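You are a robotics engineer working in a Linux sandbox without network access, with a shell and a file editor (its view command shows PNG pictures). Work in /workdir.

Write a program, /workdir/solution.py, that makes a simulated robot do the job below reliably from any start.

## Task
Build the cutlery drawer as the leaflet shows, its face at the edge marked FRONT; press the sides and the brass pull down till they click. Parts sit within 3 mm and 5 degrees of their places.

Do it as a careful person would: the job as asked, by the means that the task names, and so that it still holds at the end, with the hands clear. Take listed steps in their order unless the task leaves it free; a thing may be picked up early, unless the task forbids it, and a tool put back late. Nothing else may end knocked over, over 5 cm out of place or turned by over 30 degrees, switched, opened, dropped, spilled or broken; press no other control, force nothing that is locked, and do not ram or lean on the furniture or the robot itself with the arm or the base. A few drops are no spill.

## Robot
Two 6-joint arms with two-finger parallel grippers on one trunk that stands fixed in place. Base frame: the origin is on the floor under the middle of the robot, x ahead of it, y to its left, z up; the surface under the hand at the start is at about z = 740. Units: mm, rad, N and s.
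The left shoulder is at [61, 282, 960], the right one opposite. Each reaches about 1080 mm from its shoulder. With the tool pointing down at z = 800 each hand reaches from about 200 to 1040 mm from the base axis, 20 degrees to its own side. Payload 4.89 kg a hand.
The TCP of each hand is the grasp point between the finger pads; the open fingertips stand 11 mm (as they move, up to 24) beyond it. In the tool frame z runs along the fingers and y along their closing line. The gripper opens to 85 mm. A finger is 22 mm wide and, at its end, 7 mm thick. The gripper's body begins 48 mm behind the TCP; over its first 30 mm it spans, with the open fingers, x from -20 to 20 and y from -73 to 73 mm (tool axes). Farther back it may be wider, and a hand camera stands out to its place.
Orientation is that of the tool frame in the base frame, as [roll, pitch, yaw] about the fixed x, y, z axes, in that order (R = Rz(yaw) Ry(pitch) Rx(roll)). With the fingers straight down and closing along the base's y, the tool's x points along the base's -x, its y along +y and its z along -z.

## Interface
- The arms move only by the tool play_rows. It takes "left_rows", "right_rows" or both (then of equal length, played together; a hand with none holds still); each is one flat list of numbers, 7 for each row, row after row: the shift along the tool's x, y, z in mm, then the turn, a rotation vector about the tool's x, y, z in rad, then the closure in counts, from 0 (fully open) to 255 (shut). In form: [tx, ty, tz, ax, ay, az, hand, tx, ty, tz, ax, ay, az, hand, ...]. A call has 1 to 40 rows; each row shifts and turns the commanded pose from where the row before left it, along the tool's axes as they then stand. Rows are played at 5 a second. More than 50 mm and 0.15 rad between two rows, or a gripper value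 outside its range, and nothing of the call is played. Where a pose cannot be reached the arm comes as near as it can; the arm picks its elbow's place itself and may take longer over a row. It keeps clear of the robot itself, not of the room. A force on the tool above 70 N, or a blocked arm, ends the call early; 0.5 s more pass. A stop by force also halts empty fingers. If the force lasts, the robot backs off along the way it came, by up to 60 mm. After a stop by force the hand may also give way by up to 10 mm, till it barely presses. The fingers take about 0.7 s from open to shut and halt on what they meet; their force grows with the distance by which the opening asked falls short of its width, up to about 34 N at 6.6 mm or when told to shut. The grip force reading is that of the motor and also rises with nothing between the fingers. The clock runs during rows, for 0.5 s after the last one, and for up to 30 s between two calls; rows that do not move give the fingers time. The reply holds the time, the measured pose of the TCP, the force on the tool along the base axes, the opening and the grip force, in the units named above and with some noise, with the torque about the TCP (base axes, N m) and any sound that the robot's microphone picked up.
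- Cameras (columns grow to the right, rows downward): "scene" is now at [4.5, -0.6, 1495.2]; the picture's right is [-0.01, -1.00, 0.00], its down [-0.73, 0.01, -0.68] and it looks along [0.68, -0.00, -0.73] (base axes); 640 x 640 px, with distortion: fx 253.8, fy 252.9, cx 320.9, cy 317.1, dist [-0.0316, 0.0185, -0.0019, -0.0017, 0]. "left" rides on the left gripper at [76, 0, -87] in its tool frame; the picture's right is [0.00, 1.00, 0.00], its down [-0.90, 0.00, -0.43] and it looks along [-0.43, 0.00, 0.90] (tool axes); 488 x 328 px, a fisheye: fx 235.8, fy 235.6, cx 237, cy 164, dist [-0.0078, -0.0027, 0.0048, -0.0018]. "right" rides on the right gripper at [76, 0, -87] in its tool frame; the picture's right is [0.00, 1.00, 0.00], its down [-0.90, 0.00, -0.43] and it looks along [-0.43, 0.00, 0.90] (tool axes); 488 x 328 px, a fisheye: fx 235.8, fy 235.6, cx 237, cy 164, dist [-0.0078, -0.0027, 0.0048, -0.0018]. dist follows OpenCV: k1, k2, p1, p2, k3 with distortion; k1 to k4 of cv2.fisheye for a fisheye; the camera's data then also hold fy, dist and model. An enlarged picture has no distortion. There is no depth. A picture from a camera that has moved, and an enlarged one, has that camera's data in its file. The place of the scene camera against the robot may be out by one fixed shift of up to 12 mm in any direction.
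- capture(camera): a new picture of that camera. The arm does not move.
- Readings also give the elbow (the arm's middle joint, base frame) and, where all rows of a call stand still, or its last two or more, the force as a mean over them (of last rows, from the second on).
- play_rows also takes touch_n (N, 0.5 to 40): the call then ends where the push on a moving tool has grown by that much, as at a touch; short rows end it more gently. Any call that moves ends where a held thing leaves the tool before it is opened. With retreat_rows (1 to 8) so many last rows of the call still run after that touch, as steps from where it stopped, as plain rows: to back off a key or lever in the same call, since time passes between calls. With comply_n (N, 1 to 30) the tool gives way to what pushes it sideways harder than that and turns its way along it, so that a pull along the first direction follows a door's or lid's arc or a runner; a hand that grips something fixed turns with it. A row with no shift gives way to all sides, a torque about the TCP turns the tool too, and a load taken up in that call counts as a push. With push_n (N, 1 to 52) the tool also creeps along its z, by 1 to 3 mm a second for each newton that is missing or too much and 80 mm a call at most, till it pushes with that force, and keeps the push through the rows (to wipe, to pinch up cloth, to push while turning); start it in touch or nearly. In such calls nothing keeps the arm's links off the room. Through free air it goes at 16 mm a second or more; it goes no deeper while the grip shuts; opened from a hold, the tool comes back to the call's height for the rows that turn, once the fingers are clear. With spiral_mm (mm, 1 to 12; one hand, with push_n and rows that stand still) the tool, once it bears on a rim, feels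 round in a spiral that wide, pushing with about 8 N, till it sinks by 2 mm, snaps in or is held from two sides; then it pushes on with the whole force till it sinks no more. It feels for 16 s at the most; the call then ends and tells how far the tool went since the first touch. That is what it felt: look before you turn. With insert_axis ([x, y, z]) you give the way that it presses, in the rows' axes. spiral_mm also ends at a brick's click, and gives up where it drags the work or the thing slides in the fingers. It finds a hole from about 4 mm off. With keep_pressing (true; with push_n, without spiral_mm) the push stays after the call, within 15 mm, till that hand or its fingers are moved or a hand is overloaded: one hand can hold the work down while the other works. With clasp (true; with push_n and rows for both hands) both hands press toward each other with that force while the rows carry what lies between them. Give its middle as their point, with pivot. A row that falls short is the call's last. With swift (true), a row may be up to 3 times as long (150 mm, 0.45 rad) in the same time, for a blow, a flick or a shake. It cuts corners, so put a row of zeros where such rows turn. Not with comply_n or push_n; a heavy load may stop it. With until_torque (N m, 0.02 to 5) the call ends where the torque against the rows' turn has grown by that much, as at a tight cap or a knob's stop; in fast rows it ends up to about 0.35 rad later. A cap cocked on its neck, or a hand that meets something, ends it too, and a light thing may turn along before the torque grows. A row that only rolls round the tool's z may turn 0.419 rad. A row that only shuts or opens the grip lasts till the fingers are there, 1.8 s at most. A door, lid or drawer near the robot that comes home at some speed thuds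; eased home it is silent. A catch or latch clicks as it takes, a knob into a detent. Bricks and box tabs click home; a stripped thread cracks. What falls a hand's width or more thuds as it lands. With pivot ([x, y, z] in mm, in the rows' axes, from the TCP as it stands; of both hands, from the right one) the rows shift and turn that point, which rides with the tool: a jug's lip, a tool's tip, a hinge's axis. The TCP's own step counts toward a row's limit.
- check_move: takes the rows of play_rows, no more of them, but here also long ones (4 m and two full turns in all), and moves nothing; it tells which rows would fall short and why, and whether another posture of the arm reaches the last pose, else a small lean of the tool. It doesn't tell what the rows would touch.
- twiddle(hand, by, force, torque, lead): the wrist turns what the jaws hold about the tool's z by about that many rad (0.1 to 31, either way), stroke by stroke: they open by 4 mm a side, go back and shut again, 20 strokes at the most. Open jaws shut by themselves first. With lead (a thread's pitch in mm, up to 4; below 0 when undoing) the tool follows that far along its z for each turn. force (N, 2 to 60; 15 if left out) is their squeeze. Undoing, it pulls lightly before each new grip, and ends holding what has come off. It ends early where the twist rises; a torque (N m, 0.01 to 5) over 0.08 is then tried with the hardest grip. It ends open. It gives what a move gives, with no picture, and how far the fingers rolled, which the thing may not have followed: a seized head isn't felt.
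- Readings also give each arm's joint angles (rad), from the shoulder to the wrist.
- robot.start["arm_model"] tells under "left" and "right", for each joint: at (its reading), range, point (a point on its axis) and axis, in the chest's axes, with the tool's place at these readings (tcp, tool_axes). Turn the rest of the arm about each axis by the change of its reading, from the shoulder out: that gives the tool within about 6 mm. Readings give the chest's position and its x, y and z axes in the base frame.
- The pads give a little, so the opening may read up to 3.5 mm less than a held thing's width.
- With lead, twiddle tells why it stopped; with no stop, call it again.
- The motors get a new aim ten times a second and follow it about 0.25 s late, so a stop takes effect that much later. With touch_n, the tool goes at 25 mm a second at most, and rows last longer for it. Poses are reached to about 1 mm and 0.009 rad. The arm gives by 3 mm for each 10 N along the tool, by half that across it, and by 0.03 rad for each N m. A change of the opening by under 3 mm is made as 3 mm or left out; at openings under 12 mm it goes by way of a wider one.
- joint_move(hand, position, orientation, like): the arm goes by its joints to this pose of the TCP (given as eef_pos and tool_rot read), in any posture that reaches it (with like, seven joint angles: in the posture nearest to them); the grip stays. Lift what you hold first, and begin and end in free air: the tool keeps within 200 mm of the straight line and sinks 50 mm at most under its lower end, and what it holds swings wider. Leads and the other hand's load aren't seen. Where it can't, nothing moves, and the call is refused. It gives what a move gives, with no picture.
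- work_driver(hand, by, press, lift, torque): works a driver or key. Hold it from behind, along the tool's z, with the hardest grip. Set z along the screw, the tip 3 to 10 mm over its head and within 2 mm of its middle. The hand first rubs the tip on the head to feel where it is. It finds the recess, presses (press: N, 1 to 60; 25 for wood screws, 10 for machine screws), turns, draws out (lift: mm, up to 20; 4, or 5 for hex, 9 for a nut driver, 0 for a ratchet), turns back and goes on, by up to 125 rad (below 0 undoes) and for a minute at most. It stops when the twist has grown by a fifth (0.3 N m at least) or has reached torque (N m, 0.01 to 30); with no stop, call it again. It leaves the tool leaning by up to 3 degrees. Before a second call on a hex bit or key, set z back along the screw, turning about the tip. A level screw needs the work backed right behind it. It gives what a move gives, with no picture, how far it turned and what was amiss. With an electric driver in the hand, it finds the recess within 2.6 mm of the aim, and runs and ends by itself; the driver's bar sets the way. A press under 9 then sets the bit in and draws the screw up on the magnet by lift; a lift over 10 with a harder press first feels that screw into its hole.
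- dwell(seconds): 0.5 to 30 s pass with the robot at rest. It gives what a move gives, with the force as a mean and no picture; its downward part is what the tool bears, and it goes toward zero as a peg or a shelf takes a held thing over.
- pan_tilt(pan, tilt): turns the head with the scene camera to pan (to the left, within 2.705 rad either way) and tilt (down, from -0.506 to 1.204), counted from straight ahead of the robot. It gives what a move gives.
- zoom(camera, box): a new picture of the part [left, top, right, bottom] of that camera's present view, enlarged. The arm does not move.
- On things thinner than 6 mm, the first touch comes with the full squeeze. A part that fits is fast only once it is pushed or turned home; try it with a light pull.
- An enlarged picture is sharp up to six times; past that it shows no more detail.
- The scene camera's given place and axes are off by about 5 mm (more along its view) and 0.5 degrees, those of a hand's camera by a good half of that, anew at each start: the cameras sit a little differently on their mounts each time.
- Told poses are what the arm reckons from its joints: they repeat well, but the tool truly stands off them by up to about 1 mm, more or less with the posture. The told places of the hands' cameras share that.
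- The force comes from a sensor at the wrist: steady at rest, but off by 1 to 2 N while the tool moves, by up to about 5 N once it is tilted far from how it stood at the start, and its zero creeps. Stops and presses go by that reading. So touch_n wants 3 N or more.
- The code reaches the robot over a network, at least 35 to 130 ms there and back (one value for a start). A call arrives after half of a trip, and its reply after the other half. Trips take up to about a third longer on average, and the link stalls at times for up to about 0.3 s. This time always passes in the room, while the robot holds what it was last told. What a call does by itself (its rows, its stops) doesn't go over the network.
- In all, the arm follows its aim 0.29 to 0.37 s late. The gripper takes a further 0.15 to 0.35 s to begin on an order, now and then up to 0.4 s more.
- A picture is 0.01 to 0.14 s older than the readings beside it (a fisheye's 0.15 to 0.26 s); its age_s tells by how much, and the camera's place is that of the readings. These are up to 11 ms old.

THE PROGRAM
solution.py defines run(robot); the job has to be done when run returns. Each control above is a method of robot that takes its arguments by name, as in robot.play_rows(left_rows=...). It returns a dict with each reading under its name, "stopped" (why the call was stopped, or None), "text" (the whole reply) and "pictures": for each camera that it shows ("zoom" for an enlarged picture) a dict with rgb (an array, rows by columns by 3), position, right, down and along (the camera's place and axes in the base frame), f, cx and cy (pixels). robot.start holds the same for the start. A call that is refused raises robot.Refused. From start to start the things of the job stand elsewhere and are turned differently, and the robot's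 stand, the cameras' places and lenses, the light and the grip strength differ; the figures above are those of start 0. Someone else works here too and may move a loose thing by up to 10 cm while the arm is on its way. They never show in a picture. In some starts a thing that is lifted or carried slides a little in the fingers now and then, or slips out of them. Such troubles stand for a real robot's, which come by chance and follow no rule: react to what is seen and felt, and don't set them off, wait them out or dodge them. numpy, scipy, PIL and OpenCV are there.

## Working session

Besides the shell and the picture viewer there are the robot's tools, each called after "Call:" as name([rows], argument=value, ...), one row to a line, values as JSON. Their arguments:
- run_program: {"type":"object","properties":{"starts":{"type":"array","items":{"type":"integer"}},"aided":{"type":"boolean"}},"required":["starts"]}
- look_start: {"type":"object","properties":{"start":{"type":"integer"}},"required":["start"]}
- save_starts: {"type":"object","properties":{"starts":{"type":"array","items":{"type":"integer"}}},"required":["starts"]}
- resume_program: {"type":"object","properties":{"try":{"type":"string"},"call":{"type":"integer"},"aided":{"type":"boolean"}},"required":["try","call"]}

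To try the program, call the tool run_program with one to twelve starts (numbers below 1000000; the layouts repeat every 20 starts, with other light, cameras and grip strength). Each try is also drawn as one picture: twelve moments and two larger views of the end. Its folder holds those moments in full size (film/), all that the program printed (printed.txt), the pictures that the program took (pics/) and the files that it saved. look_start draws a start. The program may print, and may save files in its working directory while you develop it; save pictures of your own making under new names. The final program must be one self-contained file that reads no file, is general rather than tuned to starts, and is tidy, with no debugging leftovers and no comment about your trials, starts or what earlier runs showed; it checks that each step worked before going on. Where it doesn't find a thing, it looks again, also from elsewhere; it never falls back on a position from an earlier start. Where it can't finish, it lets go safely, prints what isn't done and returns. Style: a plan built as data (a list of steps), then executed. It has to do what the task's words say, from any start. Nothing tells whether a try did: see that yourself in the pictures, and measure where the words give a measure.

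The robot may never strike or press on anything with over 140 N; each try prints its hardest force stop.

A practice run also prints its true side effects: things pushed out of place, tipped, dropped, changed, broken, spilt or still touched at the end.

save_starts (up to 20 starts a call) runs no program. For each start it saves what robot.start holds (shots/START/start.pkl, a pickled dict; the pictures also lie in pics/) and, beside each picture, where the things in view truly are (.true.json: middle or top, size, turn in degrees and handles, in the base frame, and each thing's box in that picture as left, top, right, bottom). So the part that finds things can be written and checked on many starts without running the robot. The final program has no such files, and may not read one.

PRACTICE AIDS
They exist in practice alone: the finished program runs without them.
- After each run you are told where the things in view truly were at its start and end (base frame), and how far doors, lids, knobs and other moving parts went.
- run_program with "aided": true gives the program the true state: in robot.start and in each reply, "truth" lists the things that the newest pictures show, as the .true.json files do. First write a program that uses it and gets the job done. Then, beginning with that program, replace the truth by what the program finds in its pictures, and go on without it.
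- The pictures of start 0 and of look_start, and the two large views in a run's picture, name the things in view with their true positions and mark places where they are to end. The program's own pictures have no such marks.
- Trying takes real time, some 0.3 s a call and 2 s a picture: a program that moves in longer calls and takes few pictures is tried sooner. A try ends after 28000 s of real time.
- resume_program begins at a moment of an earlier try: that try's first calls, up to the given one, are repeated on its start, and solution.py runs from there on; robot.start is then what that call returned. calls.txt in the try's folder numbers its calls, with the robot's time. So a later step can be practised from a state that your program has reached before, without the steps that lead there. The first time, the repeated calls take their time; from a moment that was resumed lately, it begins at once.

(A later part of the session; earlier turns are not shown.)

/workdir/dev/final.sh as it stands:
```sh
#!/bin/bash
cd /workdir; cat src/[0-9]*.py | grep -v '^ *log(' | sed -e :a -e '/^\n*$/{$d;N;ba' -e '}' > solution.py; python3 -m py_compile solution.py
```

```bash
cd /workdir; cat src/30_pictures.py src/40_search.py
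```

```text
# ---------------------------------------------------------------------------------------------
# Pictures, and the fit of shapes to them
# ---------------------------------------------------------------------------------------------

TABLE = 740.0
TINTS = {"table": ((-0.2, 0.17), (-0.04, 0.04), (-0.7, 0.4)),
         "pine": ((0.3, 1.25), (0.035, 0.17), (-1.2, 1.2)),
         "walnut": ((0.58, 1.5), (-0.11, 0.035), (-1.9, 0.35)),
         "brass": ((0.9, 2.2), (0.17, 0.6), (-1.6, 0.7)),
         "white": ((0.06, 0.6), (-0.06, 0.06), (0.16, 1.4))}


class Estimate:
    """A pose that is being measured: a prior, and a shift and turn about a pivot's axes whose
    expected sizes are the spread."""

    def __init__(self, prior, spread, pivot=None):
        self.prior, self.spread = prior, np.array(spread, float)
        self.pivot = shift(*prior[:3, 3]) if pivot is None else pivot
        self.change, self.pose = np.zeros(6), prior

    def adjust(self, step):
        self.change = self.change + step
        change = make_pose(self.change[:3], self.change[3:])
        self.pose = self.pivot @ change @ inverse(self.pivot) @ self.prior


class Picture:
    """A picture with its camera, whose told pose the mount corrects, the arms' boxes, and the
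    same camera's first picture."""

    def __init__(self, data, mount, arms, first=None):
        self.rgb, self.mount, self.arms, self.first = data["rgb"], mount, arms, first
        self.told = np.eye(4)
        self.told[:3] = np.column_stack([data[k] for k in ("right", "down", "along", "position")])
        self.focal = np.array([data["f"], data.get("fy", data["f"])])
        self.centre = np.array([data["cx"], data["cy"]]) - 0.5
        self.fisheye = data["dist"] if data.get("model") == "fisheye" else None
        self.size = np.array(self.rgb.shape[1::-1])
        self.explained = np.zeros(self.rgb.shape[:2], np.uint8)

    @property
    def pose(self):
        return self.told @ self.mount.pose

    @property
    def eye(self):
        return self.pose[:3, 3]

    def project(self, points):
        local = carry(inverse(self.pose), points)
        if self.fisheye is None:
            return self.centre + self.focal * local[..., :2] / np.maximum(local[..., 2:], 1.0)
        radius = np.hypot(local[..., :1], local[..., 1:2]) + 1e-9
        angle = np.arctan2(radius, local[..., 2:])
        bent = angle * np.polyval([*self.fisheye[::-1], 1], np.minimum(angle, 1.3) ** 2)
        return self.centre + self.focal * local[..., :2] * bent / radius

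    def rays(self, pixels):
        flat = (pixels - self.centre) / self.focal
        depth = np.ones(flat.shape[:-1] + (1,))
        if self.fisheye is not None:
            angle = np.linalg.norm(flat, axis=-1, keepdims=True) + 1e-9
            depth = angle / np.tan(angle)
        return unit(np.concatenate([flat, depth], -1)) @ self.pose[:3, :3].T

    def shows(self, pixels, margin=4):
        u, v = pixels[..., 0], pixels[..., 1]
        width, height = self.size - 1 - margin
        inside = (u > margin) & (u < width) & (v > margin) & (v < height)
        if self.fisheye is None:
            return inside
        return inside & (np.hypot(u - self.centre[0], v - self.centre[1]) < self.focal[0] - margin)

    def scale(self, points):
        """Pixels for each mm at these points."""
        local = carry(inverse(self.pose), points)
        distance = local[..., 2] if self.fisheye is None else np.linalg.norm(local, axis=-1)
        return self.focal[0] / np.maximum(distance, 20.0)

    @staticmethod
    def sample(image, pixels):
        """The image at rows of pixels."""
        return cv2.remap(image, pixels.astype(np.float32), None, cv2.INTER_LINEAR,
                         borderMode=cv2.BORDER_REPLICATE)

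    def at_points(self, image, points):
        """The image at the pixels that show the points."""
        columns, rows = np.clip(np.int32(self.project(points) + 0.5), 0, self.size - 1).T
        return image[rows, columns]

    @property
    def smooth(self):
        return cv2.GaussianBlur(self.rgb.astype(np.float32), (0, 0), 0.8)

    @cached_property
    def slopes(self):
        """The structure tensor (xx, xy, yy) of the colours, and the brightness."""
        smooth = self.smooth
        dx, dy = (cv2.Sobel(smooth, -1, *order, scale=1 / 8) for order in ((1, 0), (0, 1)))
        return np.dstack([values.mean(2) for values in (dx * dx, dx * dy, dy * dy, smooth)])

    @cached_property
    def grain(self):
        """The contrast that mere noise has in this picture."""
        xx, _, yy, brightness = cv2.split(self.slopes[::3, ::3])
        return np.percentile((np.sqrt(xx + yy) / (brightness + 40))[brightness > 50], 40)

    @property
    def tints(self):
        """Each pixel's warmth, greenness and lightness."""
        red, green, blue = cv2.split(np.log(self.smooth + 6))
        return cv2.merge([red - blue, green - (red + blue) / 2, (red + green + blue) / 3])

    @cached_property
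    def table_tint(self):
        """The tint of the blue table; as in the first picture, if this one shows none of it."""
        spots = np.mgrid[450:1100:10, -650:650:10, TABLE:TABLE + 1].reshape(3, -1).T
        spots = spots[self.shows(self.project(spots))]
        pixels = self.project(spots[~self.arms.hide(self.eye, spots)])
        seen = self.tints[tuple(pixels.astype(int).T[::-1])]
        seen = seen[seen[:, 2] > 3.9] if np.any(seen[:, 2] > 3.9) else self.tints.reshape(-1, 3)
        tint = np.median(seen[seen[:, 0] < np.percentile(seen[:, 0], 15) + 0.12], 0)
        if self.first and tint[0] > self.first.table_tint[0] + 0.09:
            return self.first.table_tint
        return tint

    @cached_property
    def colours(self):
        """A mask for each colour.  White balance and exposure vary, so the tints are counted from
        that of the table, and pine or white may be burnt out."""
        tints, burnt = self.tints, self.smooth > 250
        masks = {colour: cv2.inRange(tints, *(np.array(bounds).T + self.table_tint)) > 0
                 for colour, bounds in TINTS.items()}
        masks["pine"] |= burnt[..., 0] & (tints[..., 1] > self.table_tint[1] + 0.03)
        masks["white"] |= burnt[..., 2]
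        return masks

    @cached_property
    def ridges(self):
        """The pixels on thin edges, the direction across each, and for each of eight directions
        the distance from every pixel to the nearest edge that runs so, in quarter pixels."""
        xx, xy, yy, brightness = np.moveaxis(cv2.GaussianBlur(self.slopes, (0, 0), 0.7), 2, 0)
        contrast = np.sqrt(np.hypot(xx - yy, 2 * xy)) / (brightness + 40)
        angle = np.arctan2(2 * xy, xx - yy) / 2
        across = np.dstack([np.cos(angle), np.sin(angle)])
        pixels = np.dstack(np.meshgrid(*map(np.arange, self.size)))
        on_edge = (contrast > 0.008 + 1.6 * self.grain) & (self.explained == 0)
        for side in (-1, 1):
            on_edge &= contrast >= self.sample(contrast, pixels + side * across)
        near = [np.abs(wrap(2 * angle - k * np.pi / 4)) < 0.75 for k in range(8)]
        distances = (cv2.distanceTransform(np.uint8(~(on_edge & n)), cv2.DIST_L2, 3) for n in near)
        quarters = [np.uint8(4 * np.minimum(distance, 63) + 0.5) for distance in distances]
        return pixels[on_edge], across[on_edge], np.array(quarters)

    def without(self, edges, boxes, printed):
        """A copy in which the edges of these boxes, and all on the printed ones, don't count."""
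        other, (width, height) = copy.copy(self), self.size
        other.explained = np.uint8((self.depths(printed) < self.depths(boxes))[:height, :width])
        edges = self.visible(edges, boxes.grown(-1.2))
        strokes = self.project(edges.points[:, None] + [[-2], [2]] * edges.tangents[:, None])
        for stroke, scale in zip(np.int32(strokes + 0.5), self.scale(edges.points)):
            cv2.line(other.explained, *stroke, 1, int(2.5 + 2 * scale))
        vars(other).pop("ridges", None)
        return other

    def depths(self, boxes):
        """For every pixel, how far away the nearest of the boxes or the arms is."""
        pixels = np.dstack(np.meshgrid(*(np.arange(2, n + 2, 4) for n in self.size)))
        depths = (boxes + self.arms).depths(self.eye, self.rays(pixels).reshape(-1, 3))
        depths = np.float32(np.minimum(depths, 1e4)).reshape(pixels.shape[:2])
        return cv2.erode(depths, np.ones((3, 3), np.uint8)).repeat(4, 0).repeat(4, 1)

    def on_level(self, pixels, heights):
        """The points at these heights that the pixels show."""
        rays = self.rays(pixels)
        return self.eye + rays * (heights - self.eye[2]) / np.minimum(rays[..., 2:], -0.05)

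    def visible(self, edges, blockers):
        """The edge points that this picture should show."""
        toward = unit(self.eye - edges.points)
        widths = (edges.normals @ toward[..., None]).max((1, 2)) * self.scale(edges.points)
        end_on = np.abs((edges.tangents * toward).sum(1)) > 0.97
        edges = edges[(widths > 2.5) & ~end_on & self.shows(self.project(edges.points))]
        nearer = edges.points + 1.5 * unit(self.eye - edges.points)
        return edges[~(blockers + self.arms).hide(self.eye, nearer)]

    def match(self, edges, reach):
        """Look across each edge point, as far as the reach, for the picture's own edge.

        Gives the direction across, how far along it that edge lies in pixels, and how clear
        it is, from 0 to 1."""
        pixels = self.project(edges.points)
        along = unit(self.project(edges.points + edges.tangents) - pixels)
        across = np.c_[-along[:, 1], along[:, 0]]
        limit = np.clip(reach * self.scale(edges.points), 1.5, 40)[:, None]
        steps = np.arange(-np.ceil(limit.max()) - 1, np.ceil(limit.max()) + 2)
        line = pixels[:, None] + steps[:, None] * across[:, None]
        xx, xy, yy, brightness = np.moveaxis(
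            sum(self.sample(self.slopes, line + k * along[:, None]) for k in (-1, 0, 1)) / 3, 2, 0)
        nx, ny = across[:, :1], across[:, 1:]
        crossing = xx * nx * nx + 2 * xy * nx * ny + yy * ny * ny
        strength = np.sqrt(np.maximum(crossing - 2 * (xx + yy - crossing), 0))
        before, here, after = strength[:, :-2], strength[:, 1:-1], strength[:, 2:]
        contrast = here / (brightness[:, 1:-1] + 40)
        clarity = np.clip((contrast - self.grain) / (0.008 + self.grain), 0, 1)
        clarity *= (here >= before) & (here > after) & (np.abs(steps[1:-1]) <= limit + 0.5)
        best = (clarity * contrast ** 0.5 * np.exp(-1.5 * (steps[1:-1] / limit) ** 2)).argmax(1)
        before, here, after, clarity = (values[np.arange(len(best)), best]
                                        for values in (before, here, after, clarity))
        fraction = 0.5 * (after - before) / np.maximum(2 * here - before - after, 1e-6)
        return across, steps[1:-1][best] + np.clip(fraction, -0.5, 0.5), clarity


@dataclass
class Sighting:
    """A shape that is to be fitted to a picture, with the boxes that may hide it."""
    picture: Picture
    shape: Shape
    estimate: Estimate
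    blockers: Boxes

    def visible(self):
        """The edge points to look for, in the shape's own frame."""
        pose = self.estimate.pose
        blockers = self.blockers + self.shape.boxes.grown(-1.2).at(pose)
        return self.picture.visible(self.shape.edges.at(pose), blockers).at(inverse(pose))

    def support(self):
        """The visible edge points, and how well the picture bears out each one."""
        edges = self.visible().at(self.estimate.pose)
        if not len(edges.points):
            return edges, np.zeros(0)
        _, offsets, clarity = self.picture.match(edges, 1.0)
        allowed = np.hypot(0.8, 0.45 * self.picture.scale(edges.points))
        return edges, clarity * np.exp(-0.5 * (offsets / allowed) ** 2)

    def equations(self, edges, reach, unknowns):
        """Weighted rows and right sides of the linear system that moves edges onto edges."""
        picture = self.picture
        edges = edges.at(self.estimate.pose)
        across, offsets, clarity = picture.match(edges, reach)
        pixels, scale = picture.project(edges.points), picture.scale(edges.points)
        slope = np.column_stack([((picture.project(edges.points + 0.1 * axis) - pixels)
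                                  * across).sum(1) * 10 for axis in np.eye(3)])
        rows = np.zeros((len(offsets), 6 * len(unknowns)))
        for estimate, pivot, sign in ((self.estimate, self.estimate.pivot, 1),
                                      (picture.mount, picture.told, -1)):
            if estimate in unknowns:
                local = slope @ pivot[:3, :3]
                lever = carry(inverse(pivot), edges.points) - estimate.change[:3]
                first = 6 * unknowns.index(estimate)
                rows[:, first:first + 6] = sign * np.c_[local, np.cross(lever, local)]
        tolerance = np.hypot(0.5, 0.35 * reach * scale)
        weights = np.sqrt(clarity) / (1 + (offsets / tolerance) ** 2) / np.hypot(1.0, 0.6 * scale)
        return rows * weights[:, None], offsets * weights


def fit(sightings, unknowns, reaches=(3.0, 1.5, 0.8)):
    """Adjust the unknown estimates till the shapes' edges lie on those of the pictures."""
    firmness = 1 / np.concatenate([estimate.spread for estimate in unknowns]) ** 2
    for reach in reaches:
        seen = [(sighting, sighting.visible()) for sighting in sightings]
        for _ in range(3):
            matrix = np.diag(firmness)
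            side = -firmness * np.concatenate([estimate.change for estimate in unknowns])
            for sighting, edges in seen:
                if len(edges.points):
                    rows, offsets = sighting.equations(edges, reach, unknowns)
                    matrix += rows.T @ rows
                    side += rows.T @ offsets
            for estimate, step in zip(unknowns, np.linalg.solve(matrix, side).reshape(-1, 6)):
                estimate.adjust(step)


# ---------------------------------------------------------------------------------------------
# The search for a shape whose pose is not known
# ---------------------------------------------------------------------------------------------

RESTING = (6.0, 6.0, 0.7, 0.004, 0.004, 0.06)
LEANING = (8.0, 8.0, 10.0, 0.12, 0.12, 0.08)
FAR_REACHES = (10.0, 5.0, 2.5, 1.2, 0.8)
TIE = 2.0
LOOKALIKES = {"inner front": "back", "back": "inner front",
              "left side": "right side", "right side": "left side"}


class Scan:
    """Rates many poses of a shape at once against one picture.  The rest is the shape's pose
    but for its place on the table and its turn about the upright."""

    def __init__(self, picture, depths, shape, rest):
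        self.picture, self.depths, self.rest = picture, depths, rest
        self.random = np.random.default_rng(0)
        self.coloured = picture.colours[shape.colour]
        edges, up = shape.edges, rest[2, :3]
        open_above = ~shape.boxes.grown(-1.2).hide(2000 * up, edges.points + 1.5 * up)
        upper = ((unit(edges.normals) @ up).max(1) > 0.4) & open_above
        self.upper_edges = edges[upper & (np.abs(edges.tangents @ up) < 0.8)].at(rest)
        self.probes = (edges[self.random.choice(np.flatnonzero(upper), 56)]
                       + edges[self.random.choice(np.flatnonzero(~upper), 32)])
        self.weights = np.r_[np.ones(56), np.full(32, 0.6)]

    def guesses(self, region):
        """Poses that lay one of the shape's upper edges on an edge of the right colour."""
        picture = self.picture
        pixels, across, _ = picture.ridges
        columns, rows = pixels.T
        patches = cv2.erode(np.uint8(self.coloured), np.ones((3, 3), np.uint8))
        tops = picture.on_level(pixels, self.upper_edges.points[:, 2].max())
        wanted = ((cv2.dilate(patches, np.ones((7, 7), np.uint8))[rows, columns] > 0)
                  & (np.linalg.norm(tops - picture.eye, axis=1) < self.depths[rows, columns])
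                  & within(region, tops))
        count = min(4 * wanted.sum(), 3000)
        if count < 100:
            return np.zeros((0, 4, 4))
        chosen = self.random.choice(np.flatnonzero(wanted), count)
        edges = self.upper_edges[self.random.integers(len(self.upper_edges.points), size=count)]
        pixels, along = pixels[chosen], across[chosen] @ [[0, 1], [-1, 0]]
        first = picture.on_level(pixels, edges.points[:, 2:])
        planes = np.cross(picture.rays(pixels), picture.rays(pixels + along)).T
        ways = edges.tangents.T
        cosines = -planes[2] * ways[2] / (np.hypot(*planes[:2]) * np.hypot(*ways[:2]))
        yaws = (np.arctan2(*planes[1::-1]) - np.arctan2(*ways[1::-1])
                + np.arccos(np.clip(cosines, -1, 1)) * self.random.choice((-1, 1), count))
        turns = Rotation.from_rotvec(yaws[:, None] * Z).as_matrix()
        poses = np.tile(self.rest, (count, 1, 1))
        poses[:, :3, :3] = turns @ self.rest[:3, :3]
        poses[:, :2, 3] = (first - (turns @ edges.points[..., None])[..., 0])[:, :2]
        return poses[np.argsort(-self.rate(poses, 6.0, slice(0, 72, 4)))[:400]]

    def rate(self, poses, tolerance, which=slice(None)):
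        """How well each pose agrees with the picture's edges and colours, from 0 to 1."""
        picture, probes, weights = self.picture, self.probes[which], self.weights[which]
        turns, places = poses[:, :3, :3].transpose(0, 2, 1), poses[:, None, :3, 3]
        eyes = ((picture.eye - places) @ poses[:, :3, :3])[:, 0]
        planes = probes.normals @ probes.points[..., None]
        facing = ((probes.normals @ eyes.T).T > planes.T).any(1)
        points = probes.points @ turns + places
        pixels = picture.project(points)
        along = picture.project(points + probes.tangents @ turns) - pixels
        inner = picture.project((probes.points - 2 * unit(probes.normals).sum(1)) @ turns + places)
        shown = picture.shows(pixels) & picture.shows(inner)
        at, inside = (tuple(np.moveaxis(np.rint(p[..., ::-1]).astype(int) * shown[..., None], 2, 0))
                      for p in (pixels, inner))
        shown &= np.linalg.norm(points - picture.eye, axis=2) < self.depths[at]
        direction = np.rint(np.arctan2(along[..., 0], -along[..., 1]) * 8 / np.pi).astype(int) % 8
        misses = picture.ridges[2][(direction, *at)] / (4 + 4 * tolerance * picture.scale(places))
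        values = np.maximum(1 - 0.7 * misses, 0.3) * (0.2 + 0.8 * self.coloured[inside])
        return (np.where(shown, values, 0.35) * facing) @ weights / (facing @ weights + 1e-6)


def climb(scans, poses, spread, tries=32):
    """Improve each pose by trying smaller and smaller random changes."""
    random = scans[0].random
    for size in (1.0, 0.6, 0.4, 0.2):
        changes = random.normal(size=(len(poses), tries, 6)) * size * np.array(spread)
        changes *= random.random(changes.shape) < 0.6
        changes[:, 0] = 0
        trials = np.repeat(poses, tries, 0)
        turns = Rotation.from_rotvec(changes[..., 3:].reshape(-1, 3)).as_matrix()
        trials[:, :3, :3] = turns @ trials[:, :3, :3]
        trials[:, :3, 3] += changes[..., :3].reshape(-1, 3)
        rates = np.mean([scan.rate(trials, 1 + 5 * size) for scan in scans], 0).reshape(-1, tries)
        poses = trials[np.arange(len(poses)) * tries + rates.argmax(1)]
    return poses, rates.max(1)


def distinct(poses, rates, count, apart):
    """The best rated poses that differ from each other."""
    marks = np.concatenate([poses[:, :3, 3], 40 * poses[:, :3, :3].reshape(-1, 9)], 1)
    rates, chosen = rates.copy(), []
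    while len(chosen) < count and rates.max(initial=0) > 0:
        chosen.append(rates.argmax())
        rates[np.linalg.norm(marks - marks[chosen[-1]], axis=1) < apart] = 0
    return poses[chosen]


def best_rated(poses, pictures, shape, known, count):
    scans = (Scan(picture, picture.depths(known), shape, poses[0]) for picture in pictures)
    return distinct(poses, sum(scan.rate(poses, 3.0) for scan in scans), count, 8)


def tipped(pictures, shape, pose, known):
    """The likeliest poses that come of tipping the shape about a long edge or about an end."""
    hinges = [(shape.half * (0, y, z), X, 0.6) for y in (-1, 1) for z in (-1, 1)]
    hinges += [(shape.half * (x, 0, 0), unit(np.cross(pose[2, :3], X)), 0.25) for x in (-1, 1)]
    poses = [pose @ shift(*place) @ spin(axis, angle) @ shift(*-place)
             for place, axis, most in hinges for angle in np.linspace(-most, most, 40)]
    return list(best_rated(np.array(poses), pictures, shape, known, 4))


def shifted(pictures, shape, pose, known):
    """The likeliest poses that come of shifting the shape along its length."""
    poses = [way @ shift(side * along) for way in (pose, pose @ HALF_TURN["z"])
             for side in (-1, 1) for along in range(6, 100, 3)]
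    crosswise = copy.copy(shape)
    crosswise.edges = shape.edges[np.abs(shape.edges.tangents[:, 0]) < 0.5]
    return list(best_rated(np.array(poses), pictures, crosswise, known, 2))


def has_room(shape, pose, known):
    """Whether the shape keeps out of the known boxes, but for a corner that may have moved one."""
    inside = np.mgrid[-0.9:0.9:9j, -0.4:0.4:2j, -0.7:0.7:3j].reshape(3, -1).T * shape.half
    return shape.boxes.at(pose).gap(known) > -7 or known.contain(carry(pose, inside)).mean() < 0.1


def floats(shape, pose, known):
    """Whether the shape rests neither on the known boxes nor on the table or a rack."""
    boxes = shape.boxes.at(pose)
    return boxes.lowest() > TABLE + 30 and boxes.gap(known) > 3


def candidates(pictures, shape, rests, spread, known, region, count):
    """The likeliest poses of the shape in a region of the table."""
    found, ratings = [np.zeros((0, 4, 4))], [np.zeros(0)]
    for picture in pictures:
        depths = picture.depths(known)
        for rest in rests:
            scan = Scan(picture, depths, shape, rest)
            poses = scan.guesses(region)
            rates = scan.rate(poses, 5.0)
            poses = distinct(poses, rates * (rates > 0.42), 8, 12)
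            if len(poses):
                poses, rates = climb([scan], poses, spread)
                found.append(poses)
                ratings.append(rates * (rates > 0.42) * within(region, poses[:, :3, 3])
                               * [has_room(shape, pose, known) for pose in poses])
    return distinct(np.concatenate(found), np.concatenate(ratings), count, 8)


def agreed(pictures, shape, poses, known, count):
    """The poses that agree best with all of the pictures, once they are moved to suit them.
    Only the first poses and those that agree best as they are get moved."""
    depths, climbed = [picture.depths(known) for picture in pictures], []

    def scans(pose):
        return [Scan(picture, depth, shape, pose) for picture, depth in zip(pictures, depths)]

    def agreement(pose):
        return sum(scan.rate(pose[None], 4.0)[0] for scan in scans(pose))

    for pose in [*poses[:20], *sorted(poses[20:], key=agreement)[-14:]]:
        roughly, _ = climb(scans(pose), pose[None], 1.5 * np.array(LEANING), 64)
        (pose,), (rate,) = climb(scans(pose), roughly, LEANING)
        climbed.append((pose, rate * has_room(shape, pose, known)))
    return distinct(*map(np.array, zip(*climbed)), count, 8) if climbed else []


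@dataclass
class Finding:
    """A fitted pose.  The score tells what share of the shape the pictures bear out, the merit
    how much that is in all, and the evidence how much its details speak for it rather than for
    a like one."""
    pose: np.ndarray
    score: float
    merit: float
    evidence: float


def judge(pictures, shape, pose, known):
    borne_out, total, evidence = 0.0, 12.0, 0.0
    for picture in pictures:
        edges, support = Sighting(picture, shape, Estimate(pose, RESTING), known).support()
        inner = edges.points - 2 * unit(edges.normals).sum(1)
        coloured = picture.at_points(picture.colours[shape.colour], inner)
        weights = (np.where((unit(edges.normals)[..., 2] > 0.4).any(1), 1.0, 0.35)
                   * np.minimum(picture.scale(edges.points), 1) ** 2
                   * (picture.at_points(picture.explained, edges.points) == 0))
        borne_out += weights @ (support * (0.5 + 0.5 * coloured))
        total += weights.sum()
        evidence += (weights * (support - 0.4))[edges.details].sum()
    return Finding(pose, borne_out / total, borne_out - 0.33 * total, evidence)


def likeliest(findings):
    """Of the findings that fit about equally well, the one that explains the most; or None."""
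    findings = list(filter(None, findings))
    least = max((finding.score for finding in findings), default=0) - 0.1
    return max((finding for finding in findings if finding.score > least),
               key=lambda finding: finding.merit, default=None)


def refine(pictures, shape, pose, spread, known, reaches=(3.0, 1.5, 0.8), mounts=()):
    estimate = Estimate(pose, spread)
    sightings = [Sighting(picture, shape, estimate, known) for picture in pictures]
    fit(sightings, [estimate, *mounts], reaches)
    return judge(pictures, shape, estimate.pose, known)


def turned_about(pose):
    """The other poses that give a part the same outline, but for those that turn it upside down."""
    return [pose @ HALF_TURN[axis] for axis in ("z" if pose[2, 2] > 0.9 else "xyz")]


def depth_in_table(shape, pose):
    return max(0, TABLE - shape.boxes.at(pose).lowest())


def identify(name, poses, pictures, spread, known, rivals):
    """The best of the poses at which the pictures show this part rather than one of its rivals."""
    shape, findings = SHAPES[name], []
    for pose in poses:
        fitted = refine(pictures, shape, pose, spread, known)
        if spread is LEANING:
            fits = fitted, refine(pictures, shape, pose, spread, known, FAR_REACHES)
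            fitted = likeliest(each for each in fits if not floats(shape, each.pose, known))
        if not fitted:
            continue
        ways = [fitted, *(judge(pictures, shape, way, known) for way in turned_about(fitted.pose))]
        best = max((way for way in ways if way.score > fitted.score - 0.2),
                   key=lambda way: ((way.evidence + way.merit) / 2 + TIE * (way is fitted)
                                    - 2 * depth_in_table(shape, way.pose)))
        if best is not fitted:
            best = refine(pictures, shape, best.pose, spread, known, (1.5, 0.8))
        others = [judge(pictures, SHAPES[rival], way.pose, known).evidence
                  for rival in rivals for way in ways]
        if has_room(shape, best.pose, known) and best.evidence + TIE > max(others, default=-np.inf):
            findings.append(best)
    return likeliest(findings)
```

```bash
cd /workdir; cat src/80_survey.py
```

```text
# ---------------------------------------------------------------------------------------------
# Finding things
# ---------------------------------------------------------------------------------------------

SURE, LIKELY, DOUBTFUL = 0.72, 0.6, 0.48
FLOATING = (12.0, 12.0, 12.0, 0.01, 0.01, 0.06)
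CLOSE = (4.0, 4.0, 2.0, 0.03, 0.03, 0.04)
STANDING = (6.0, 6.0, 0.05, 0.002, 0.002, 0.06)
SLIDING = (5.0, 5.0, 0.3, 0.001, 0.001, 0.03)
POSTURE_ERROR = (0.7, 0.7, 0.6, 0.0005, 0.0005, 0.001)
SEARCH_ORDER = ("inner front", "back", "face", "till", "right side", "left side", "cross divider",
                "long divider", "short divider", "pull")


def usual_rests(name):
    """How the part stands on the table or in a rack."""
    half = SHAPES[name].half
    return [shift(z=TABLE + floor + half[2]) for floor in (0, RACK_FLOOR)[:1 + (half[1] < 10)]]


def odd_rests(name, floors):
    """How the thing may lie or lean, rolled about its length or with one end raised, at these
    heights above the table.  A short thing may also stand on its end."""
    shape = SHAPES[name]
    rolls = np.arange(4 if len(shape.symmetries) > 2 else 8) * np.pi / 4
    slopes = [slope for slope in np.minimum((12, 30) / shape.half[0], 0.72) if slope > 0.19]
    turns = [spin(X, roll) for roll in rolls]
    raises = [np.arcsin(slope) for slope in slopes] + [np.pi / 2] * int(shape.half[0] < 40)
    raises += [-angle for angle in raises if len(shape.symmetries) < 4]
    turns += [spin(Y, angle) @ turn for angle in raises
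              for turn in (turns[::2] if abs(angle) < 1 else turns[:1])]
    return [shift(z=TABLE + floor - shape.boxes.at(turn).lowest()) @ turn
            for turn in turns for floor in floors]


def rivals(world, part):
    """The names of the parts, not yet found, that this one may be taken for."""
    return [other.name for other in world.parts
            if other.pose is None and other.name == LOOKALIKES.get(part.name)]


def search(world, part, pictures, rests, spread, region):
    """The best finding of the part in a region of the table, or None."""
    known = world.solids(without=[part]).grown(1.5)
    poses = candidates(pictures, part.shape, rests, spread, known, region, 6)
    return identify(part.name, poses, pictures, spread, known, rivals(world, part))


def search_upright(world, part, pictures, region):
    return search(world, part, pictures, usual_rests(part.name), RESTING, region)


def unexplained(world, part, pictures):
    """The pictures without the edges of the other things that are known."""
    others = world.edges(without=[part]), world.solids(without=[part, world.leaflet])
    return [picture.without(*others, world.leaflet.boxes()) for picture in pictures]


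def search_fallen(world, part, pictures, region):
    pictures = unexplained(world, part, pictures)
    return search(world, part, pictures, odd_rests(part.name, (4,)), LEANING, region)


def tiles(cell):
    """Enlarged pictures of the whole table."""
    (front, right), (_, left) = cell.world.table
    return [cell.from_afar(np.array([front + 270, y, TABLE]), 280)
            for y in np.linspace(right + 190, left - 190, 5)]


def sweep(cell):
    """Pictures from the hands, of one piece of the table after the other."""
    for x, y in ((780, 350), (780, -350), (1000, -380), (1000, 380), (560, 400), (560, 0),
                 (560, -400), (950, 0), (850, -600), (850, 600)):
        place = np.array([x, y, TABLE])
        picture = cell.view(cell.nearest(place)[0], place, 330)
        if picture:
            yield picture


def ink(picture, pose, known):
    """The shares of print and of hidden spots on the strip where the word FRONT would be."""
    points = carry(pose, np.mgrid[-70:70:1.0, -105:-65:1.0, 6:7].transpose(1, 2, 3, 0)[:, :, 0])
    pixels = picture.project(points)
    hidden = (known + picture.arms.grown(4)).hide(picture.eye, points.reshape(-1, 3))
    seen = picture.shows(pixels) & ~hidden.reshape(points.shape[:2])
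    blue = picture.sample(picture.smooth[..., 2], pixels)
    ground = cv2.morphologyEx(blue, cv2.MORPH_CLOSE, np.ones((11, 11), np.uint8))
    return np.mean(seen & (blue < 0.92 * ground)), np.mean(~seen)


def turn_to_front(world, pictures):
    """Turn the bottom's frame so that the printed edge is its front; returns whether the print
    itself was seen."""
    known = world.solids(without=[world.bottom]).grown(5)
    poses = [world.bottom.pose, world.bottom.pose @ HALF_TURN["z"]]
    shares = np.array([np.mean([ink(picture, pose, known) for picture in pictures], 0)
                       for pose in poses])
    world.bottom.pose = poses[np.argmax(shares @ (1, 0.01))]
    return shares[:, 0].max() > 0.015


def read_front(cell, pictures):
    """Read the bottom's print in the pictures, or else in closer ones from other sides."""
    place = cell.world.bottom.pose[:3, 3]
    views = (cell.view(arm, place, 230, turn) for arm in cell.nearest(place) for turn in (1, -1))
    if not any(turn_to_front(cell.world, [picture])
               for picture in itertools.chain(pictures, filter(None, views))):
        raise Setback("the word FRONT isn't to be seen")


def lying(pose):
    """The bottom's pose, laid flat on the table."""
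    return shift(*pose[:2, 3], TABLE + SHAPES["bottom"].half[2]) @ spin(Z, heading(pose))


def fit_hand_mounts(pictures, pose):
    """Fit the bottom, from this pose on, and the mounts of the hands' cameras to the pictures."""
    shape, estimate = SHAPES["bottom"], Estimate(pose, (15, 15, 0.3, 0.001, 0.001, 0.05))
    mounts = list(dict.fromkeys(picture.mount for picture in pictures))
    for mount in mounts:
        mount.adjust(-mount.change)
    sightings = [Sighting(picture, shape, estimate, Boxes()) for picture in pictures]
    fit(sightings, [estimate], (30, 15, 8))
    fit(sightings, [estimate, *mounts], (8, 4, 2))
    for sighting in sightings:
        sighting.estimate = Estimate(estimate.pose, POSTURE_ERROR)
    fit(sightings, [*(sighting.estimate for sighting in sightings), *mounts], (4, 2, 1))
    return judge(pictures, shape, estimate.pose, Boxes())


def calibrate(cell, far_pictures):
    """Find the bottom, and on it how the cameras sit on their mounts.  Returns the pictures."""
    world, bottom, scene = cell.world, cell.world.bottom, cell.mounts["scene"]
    seen = search(world, bottom, far_pictures, usual_rests("bottom"), FLOATING, world.table)
    if not seen or seen.score < 0.3:
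        raise Setback("the drawer's bottom isn't to be seen")
    bottom.pose = lying(seen.pose)
    views = [cell.view(arm, bottom.pose[:3, 3], distance, arm.sign * turn) for arm in cell.arms
             for distance, turn in ((330, -0.3), (280, -1.4), (250, 0.9))]
    pictures = [picture for picture in views if picture]
    crosswise = bottom.pose, bottom.pose @ spin(Z, np.pi / 2)
    finding = fit_hand_mounts(
        pictures, max(crosswise, key=lambda pose: fit_hand_mounts(pictures, pose).evidence))
    if finding.score < 0.3:
        raise Setback("the hands' cameras don't show the drawer's bottom where it seemed to be")
    bottom.pose = finding.pose
    scene.adjust(np.r_[(bottom.pose - seen.pose)[:3, 3] @ cell.overview.told[:3, :3], 0, 0, 0])
    fit([Sighting(picture, bottom.shape, Estimate(bottom.pose, RESTING), Boxes())
         for picture in far_pictures], [scene], (8, 4, 2, 1))
    return pictures


def find_leaflet(world, picture):
    """The leaflet leans away from the robot; find where its white foot meets the table."""
    half = world.leaflet.shape.half
    rest = shift(z=TABLE + 6) @ spin(X, -0.62) @ shift(z=half[2])
    rim = np.array([(x, 0, -1) for x in np.linspace(-1, 1, 12)]
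                   + [(x, 0, z) for x in (-1, 1) for z in np.linspace(-0.9, -0.5, 4)])
    turns = np.array([spin(Z, yaw - np.pi / 2) @ rest for yaw in np.linspace(-0.3, 0.3, 13)])
    (front, right), (rear, left) = world.table
    places = np.mgrid[front + 200:rear:10, right + 250:left - 250:15, 0:1].reshape(3, -1).T
    rates = np.zeros((len(turns), len(places)))
    for (colour, margin), (row, turn) in itertools.product((("white", -8), ("table", 12)),
                                                           enumerate(turns)):
        pixels = picture.project(places[:, None] + carry(turn, rim * (half + margin)))
        rates[row] += picture.sample(np.uint8(picture.colours[colour]), pixels).mean(1)
    row, column = np.unravel_index(rates.argmax(), rates.shape)
    pose = shift(*places[column]) @ turns[row]
    finding = refine([picture], world.leaflet.shape, pose, RESTING, Boxes(), (12, 6))
    world.leaflet.pose = finding.pose


def sunk(world, part, pictures, above):
    """The finding of the part somewhere straight under a pose, or None."""
    known = world.solids(without=[part])
    poses = (raised(squared(above), -drop) for drop in range(0, 200, 5))
    poses = itertools.takewhile(
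        lambda pose: clearance(part.shape.boxes.at(pose), known.grown(-3)) > -3, poses)
    poses = sorted(poses, key=lambda pose: -judge(pictures, part.shape, pose, known).score)
    return identify(part.name, poses[:3], pictures, LEANING, known, rivals(world, part))


def improved(world, part, pictures, finding, gain):
    """A part may be fitted along some of its edges only; vary its pose while that gains enough."""
    known = world.solids(without=[part]).grown(1.5)
    while finding and 0.35 < finding.score < 0.88 - gain:
        poses = [pose for varied_by in (tipped, shifted)
                 for pose in varied_by(pictures, part.shape, finding.pose, known)]
        other = identify(part.name, poses, pictures, LEANING, known, rivals(world, part))
        if not other or other.score < finding.score + gain or other.merit < finding.merit:
            break
        finding = other
    return finding


def refit_neighbours(world, pictures, place):
    """Fit the loose parts round a place anew: what has fallen there may have pushed them."""
    for part in world.loose:
        if np.linalg.norm(part.pose[:2, 3] - place[:2]) < 200:
            known = world.solids(without=[part]).grown(1.5)
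            finding = refine(pictures, part.shape, part.pose, CLOSE, known, (5.0, 2.5, 1.2, 0.8))
            before = judge(pictures, part.shape, part.pose, known)
            world.accept(part, finding, max(LIKELY, before.score + 0.1))


def search_around(world, part, pictures, near, before):
    """The best finding of a part that stands, or has fallen, near a pose; or None.  The newest
    pictures are searched, also without what is known, and the finding before is weighed anew."""
    if part.last_pose is not None:
        refit_neighbours(world, pictures, near[:3, 3])
    shape, known = part.shape, world.solids(without=[part]).grown(1.5)
    region, drawer = world.around(near[:3, 3], 260), world.drawer().boxes.at(world.bottom.pose)
    by_drawer = len(world.built) > 1 and shape.hull.at(near).gap(drawer, 150) < 150
    rests = odd_rests(part.name, (4, 22, 57, 80) if by_drawer else (4, 22))
    remainders = unexplained(world, part, pictures)
    poses = [before.pose] if before else []
    for views in (pictures, remainders):
        guesses = candidates(views[-3:], shape, rests, LEANING, known, region, 400)
        poses += list(agreed(views, shape, guesses, known, 5))
    standing = search_upright(world, part, pictures, region)
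    if standing and part.last_pose is not None:
        poses.append(standing.pose @ HALF_TURN["y"])
    findings = [sunk(world, part, remainders, near),
                standing and judge(remainders, shape, standing.pose, known),
                identify(part.name, poses, remainders, LEANING, known, rivals(world, part))]
    log('   found', [f and (round(f.score, 2), round(f.merit)) for f in findings])
    return improved(world, part, remainders, likeliest(findings), 0.03)


def look_for(cell, part, near):
    """Look for a part near a pose, from more and more sides and each time at the best finding
    so far; returns whether it was found."""
    place, pictures, finding = np.r_[near[:2, 3], TABLE + 20], [], None
    for choice, turn, least in ((0, 0.0, SURE), (0, 1.3, LIKELY), (1, 0.0, LIKELY),
                                (0, -1.3, DOUBTFUL)):
        arm = cell.nearest(place)[choice]
        picture = cell.view(arm, place, 300, turn)
        if picture:
            close_by = surroundings(place, part.shape.half[0] + 90)
            pictures += [picture, cell.zoom(arm.side, picture, close_by),
                         cell.from_afar(place, 260)]
            finding = search_around(cell.world, part, pictures, near, finding)
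            if finding and finding.score > 0.4:
                in_view = np.linalg.norm(finding.pose[:3, 3] - place) < 100
                if cell.world.accept(part, finding, least if in_view else SURE):
                    return True
                place = finding.pose[:3, 3]
    return False


def find_parts(cell, pictures):
    """Find the missing parts, the plainest first.  What is unsure is looked at from close by."""
    world, more = cell.world, sweep(cell)

    def missing():
        return [part for name in SEARCH_ORDER for part in world.parts
                if part.name == name and part.pose is None]

    for count in (2, 4, 4):
        pictures = pictures + list(itertools.islice(more, count if missing() else 0))
        for part in missing():
            world.accept(part, search_upright(world, part, pictures, world.table), SURE)
        for part in missing():
            finding = search_upright(world, part, pictures, world.table)
            if not world.accept(part, finding, SURE):
                finding = likeliest([finding, search_fallen(world, part, pictures, world.table)])
                if finding and not world.accept(part, finding, SURE) and finding.score > 0.4:
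                    look_for(cell, part, finding.pose)


def rack_goes_on(slot, pictures, known):
    """Whether the pictures show the long edges of a rack at this slot."""
    along = slot.axes[0][:, 0]
    points = slot.centres[0] + RACK_HEIGHT / 2 * Z + np.outer(np.linspace(-50, 50, 12), along)
    edges = Edges(points, np.tile(along, (12, 1)), np.tile(20 * Z, (12, 2, 1)), np.zeros(12, bool))
    clarities = [picture.match(seen, 10)[2] for picture in pictures
                 for seen in [picture.visible(edges, known)] if len(seen.points)]
    return len(clarities) > 0 and np.concatenate(clarities).mean() > 0.6


def map_racks(world, pictures):
    """Note the racks under the parts, with their empty slots."""
    known = world.solids().grown(12)
    for slot in (rack_slot(part.shape, part.pose) for part in world.loose):
        if not len(slot) or slot.gap(world.bottom.boxes()) < -5:
            continue
        world.racks += slot
        for step in (-20 * slot.axes[0][:, 1], 20 * slot.axes[0][:, 1]):
            beyond = (slot.at(shift(*(count * step))) for count in range(1, 6))
            world.racks += joined(itertools.takewhile(
                lambda empty: rack_goes_on(empty, pictures, known), beyond))


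def map_table(world, pictures):
    """Note how far the table's top reaches."""
    xs, ys = np.arange(300.0, 1400.0, 10.0), np.arange(-950.0, 951.0, 10.0)
    spots = np.stack(np.meshgrid(xs, ys, [TABLE], indexing="ij"), -1)[:, :, 0]
    bare = np.zeros(spots.shape[:2], np.uint8)
    for picture in pictures:
        pixels = picture.project(spots)
        bare |= picture.shows(pixels) & picture.sample(np.uint8(picture.colours["table"]), pixels)
    bare = cv2.morphologyEx(bare, cv2.MORPH_OPEN, np.ones((4, 4), np.uint8))
    labels = cv2.connectedComponents(bare)[1]
    top = (labels > 0) & (np.bincount(labels.ravel())[labels] > 400)
    rows, columns = xs[top.sum(1) > 15], ys[top.sum(0) > 12]
    if min(len(rows), len(columns)) < 40:
        raise Setback("the table isn't to be seen")
    world.table = np.array([[rows[0] + 22, columns[0]], [rows[-1], columns[-1]]])


def survey(cell):
    """Find everything on the table."""
    world = cell.world
    for arm in cell.arms:
        cell.rest(arm)
    whole = cell.from_afar(np.array([750.0, 0.0, TABLE]), 760)
    map_table(world, [whole])
    far_pictures = tiles(cell)
    near_pictures = calibrate(cell, far_pictures)
    map_table(world, [whole])
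    find_leaflet(world, whole)
    find_parts(cell, far_pictures + near_pictures[::3])
    turn_to_front(world, near_pictures)
    map_racks(world, far_pictures)


def find(cell, part):
    """Find a part that isn't where it was: first near there, then anywhere."""
    if part.last_pose is None or not look_for(cell, part, part.last_pose):
        for arm in cell.arms:
            cell.rest(arm)
        find_parts(cell, tiles(cell))
    if part.pose is None:
        raise Setback(f"the {part.name} isn't to be seen")


def find_lost(cell):
    for part in cell.world.parts:
        if part.pose is None and part.last_pose is not None:
            find(cell, part)


def confirm(world, part, pictures, least, earlier=()):
    """Measure a loose part from close by, and make sure that it is what and where it was: that
    it scores the least that is asked in the newest pictures."""
    twins = [other for other in world.loose if other.name == LOOKALIKES.get(part.name)]
    known, before = world.solids(without=[part]).grown(1.5), part.pose
    names = [twin.name for twin in twins]
    poses = [before] + ([] if earlier else shifted(pictures, part.shape, before, known))
    squares = [world.settled(part.shape, squared(pose)) for pose in poses]
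    finding, square = (identify(part.name, starts, [*earlier, *pictures], spread, known, names)
                       for starts, spread in ((poses, CLOSE), (squares, STANDING)))
    if square and (not finding or square.score > finding.score - 0.05):
        finding = square
    if finding and not earlier:
        finding = improved(world, part, pictures, finding, max(0.14, SURE - finding.score))
    log('   scores', finding and (round(finding.score, 2), round(judge(pictures, part.shape, finding.pose, known).score, 2)))
    if not finding or judge(pictures, part.shape, finding.pose, known).score < least:
        for unsure in [part] + ([] if finding else twins):
            unsure.lose()
        raise Setback(f"the {part.name} isn't where it was")
    part.pose = nearest_alike(part.shape, world.settled(part.shape, finding.pose), before)
    if apart(part.shape, part.pose, before) > 12:
        raise Setback(f"the {part.name} stands otherwise than it seemed")


def measure_drawer(world, pictures, mounts=()):
    """Fit the drawer, as far as it is built, and the given mounts to the pictures; search them
    if the drawer has moved.  Returns its sightings."""
    shape, before = world.drawer(), lying(world.bottom.pose)
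    known = world.solids(without=world.built).grown(3)
    finding = refine(pictures, shape, before, SLIDING, known, (5.0, 2.5, 1.2, 0.8), mounts)
    if finding.score < SURE:
        poses = candidates(pictures, world.drawer([shape.colour]), usual_rests("bottom"), RESTING,
                           known, world.around(before[:3, 3], 330), 4)
        poses = [lying(nearest_alike(shape, pose, before)) for pose in poses]
        poses += [before @ shift(*way) for way in 12 * np.array([X, -X, Y, -Y])]
        finding = max([finding] + [refine(pictures, shape, pose, SLIDING, known) for pose in poses],
                      key=lambda found: found.score)
    log('   drawer %.2f' % finding.score)
    close_by = judge(pictures[:1], shape, finding.pose, known)
    world.drawer_doubted = max(finding.score, close_by.score) < 0.4
    if world.drawer_doubted:
        raise Setback("the drawer isn't where it was")
    world.set_drawer(lying(finding.pose))
    estimate = Estimate(world.bottom.pose, SLIDING)
    return [Sighting(picture, shape, estimate, known) for picture in pictures]


def look_at_drawer(cell):
    """Measure the drawer from above, or from afar if no hand gets there; returns the pictures."""
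    place = cell.world.bottom.pose[:3, 3]
    views = (cell.view(arm, place, 290) for arm in cell.nearest(place))
    pictures = [next(filter(None, views), None) or cell.from_afar(place, 300)]
    measure_drawer(cell.world, pictures)
    return pictures


@dataclass
class Refit:
    """A way to fit a part anew: how far the fit may stray, the changes to start it from, round
    by round, and the rating that makes a wider one needless."""
    spread: tuple
    rounds: list
    enough: float = SURE

    def apply(self, part, pictures, known, pivot):
        """How well the pictures bear out the best fit, and its sightings."""
        best = part.pose
        for changes in self.rounds:
            fits = []
            for change in changes:
                estimate = Estimate(pivot @ change @ inverse(pivot) @ best, self.spread, pivot)
                sightings = [Sighting(picture, part.shape, estimate, known) for picture in pictures]
                fit(sightings, [estimate])
                score = judge(pictures, part.shape, estimate.pose, known).score
                fits.append((score - apart(part.shape, estimate.pose, part.pose) / 800, sightings))
            rating, sightings = max(fits, key=lambda fitted: fitted[0])
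            best = sightings[0].estimate.pose
        return rating, sightings


def measure_part(world, part, pictures, pivot, refits, drawer):
    """Fit the part about the pivot, more and more widely while it fits badly, and then together
    with the drawer's sightings and the cameras' mounts.  A wider fit counts only if it is better
    on the whole and hardly worse in any picture.  Returns how well the part fits."""
    known, rating, shares = world.solids(without=[part]).grown(0.5), -np.inf, 0.0
    for refit in refits:
        new_rating, new_sightings = refit.apply(part, pictures, known, pivot)
        new_shares = np.array([judge([picture], part.shape, new_sightings[0].estimate.pose,
                                     known).score for picture in pictures])
        if new_rating > rating + 0.08 and np.all(new_shares > shares - 0.18):
            rating, sightings, shares = new_rating, new_sightings, new_shares
        if rating > refit.enough:
            break
    unknowns = [estimate for sighting in sightings + drawer
                for estimate in (sighting.estimate, sighting.picture.mount)]
    fit(sightings + drawer, list(dict.fromkeys(unknowns)))
    part.pose = sightings[0].estimate.pose
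    if drawer:
        world.set_drawer(level(drawer[0].estimate.pose))
    return rating
```

```bash
cd /workdir; bash dev/final.sh; wc -l solution.py; awk 'length>100' solution.py; python3 dev/unused.py; grep -n 'log(\|K6\|pickle\|open(\|TEST\|debug' solution.py; python3 -m pyflakes solution.py 2>&1 | head; grep -n 'print(' solution.py; cp solution.py /tmp/final_c17.py; md5sum solution.py
```

```text
2798 solution.py
unused def run
445:        red, green, blue = cv2.split(np.log(self.smooth + 6))
python3.13: No module named pyflakes
2794:            print(f"Given up: {trouble}. Not done: {', '.join(name for name, *_ in PLAN[index:])}.")
2798:        print(f"The hands aren't clear: {trouble}.")
9a5dd5a3e9b64b0be156d7e0748fa472  solution.py
```

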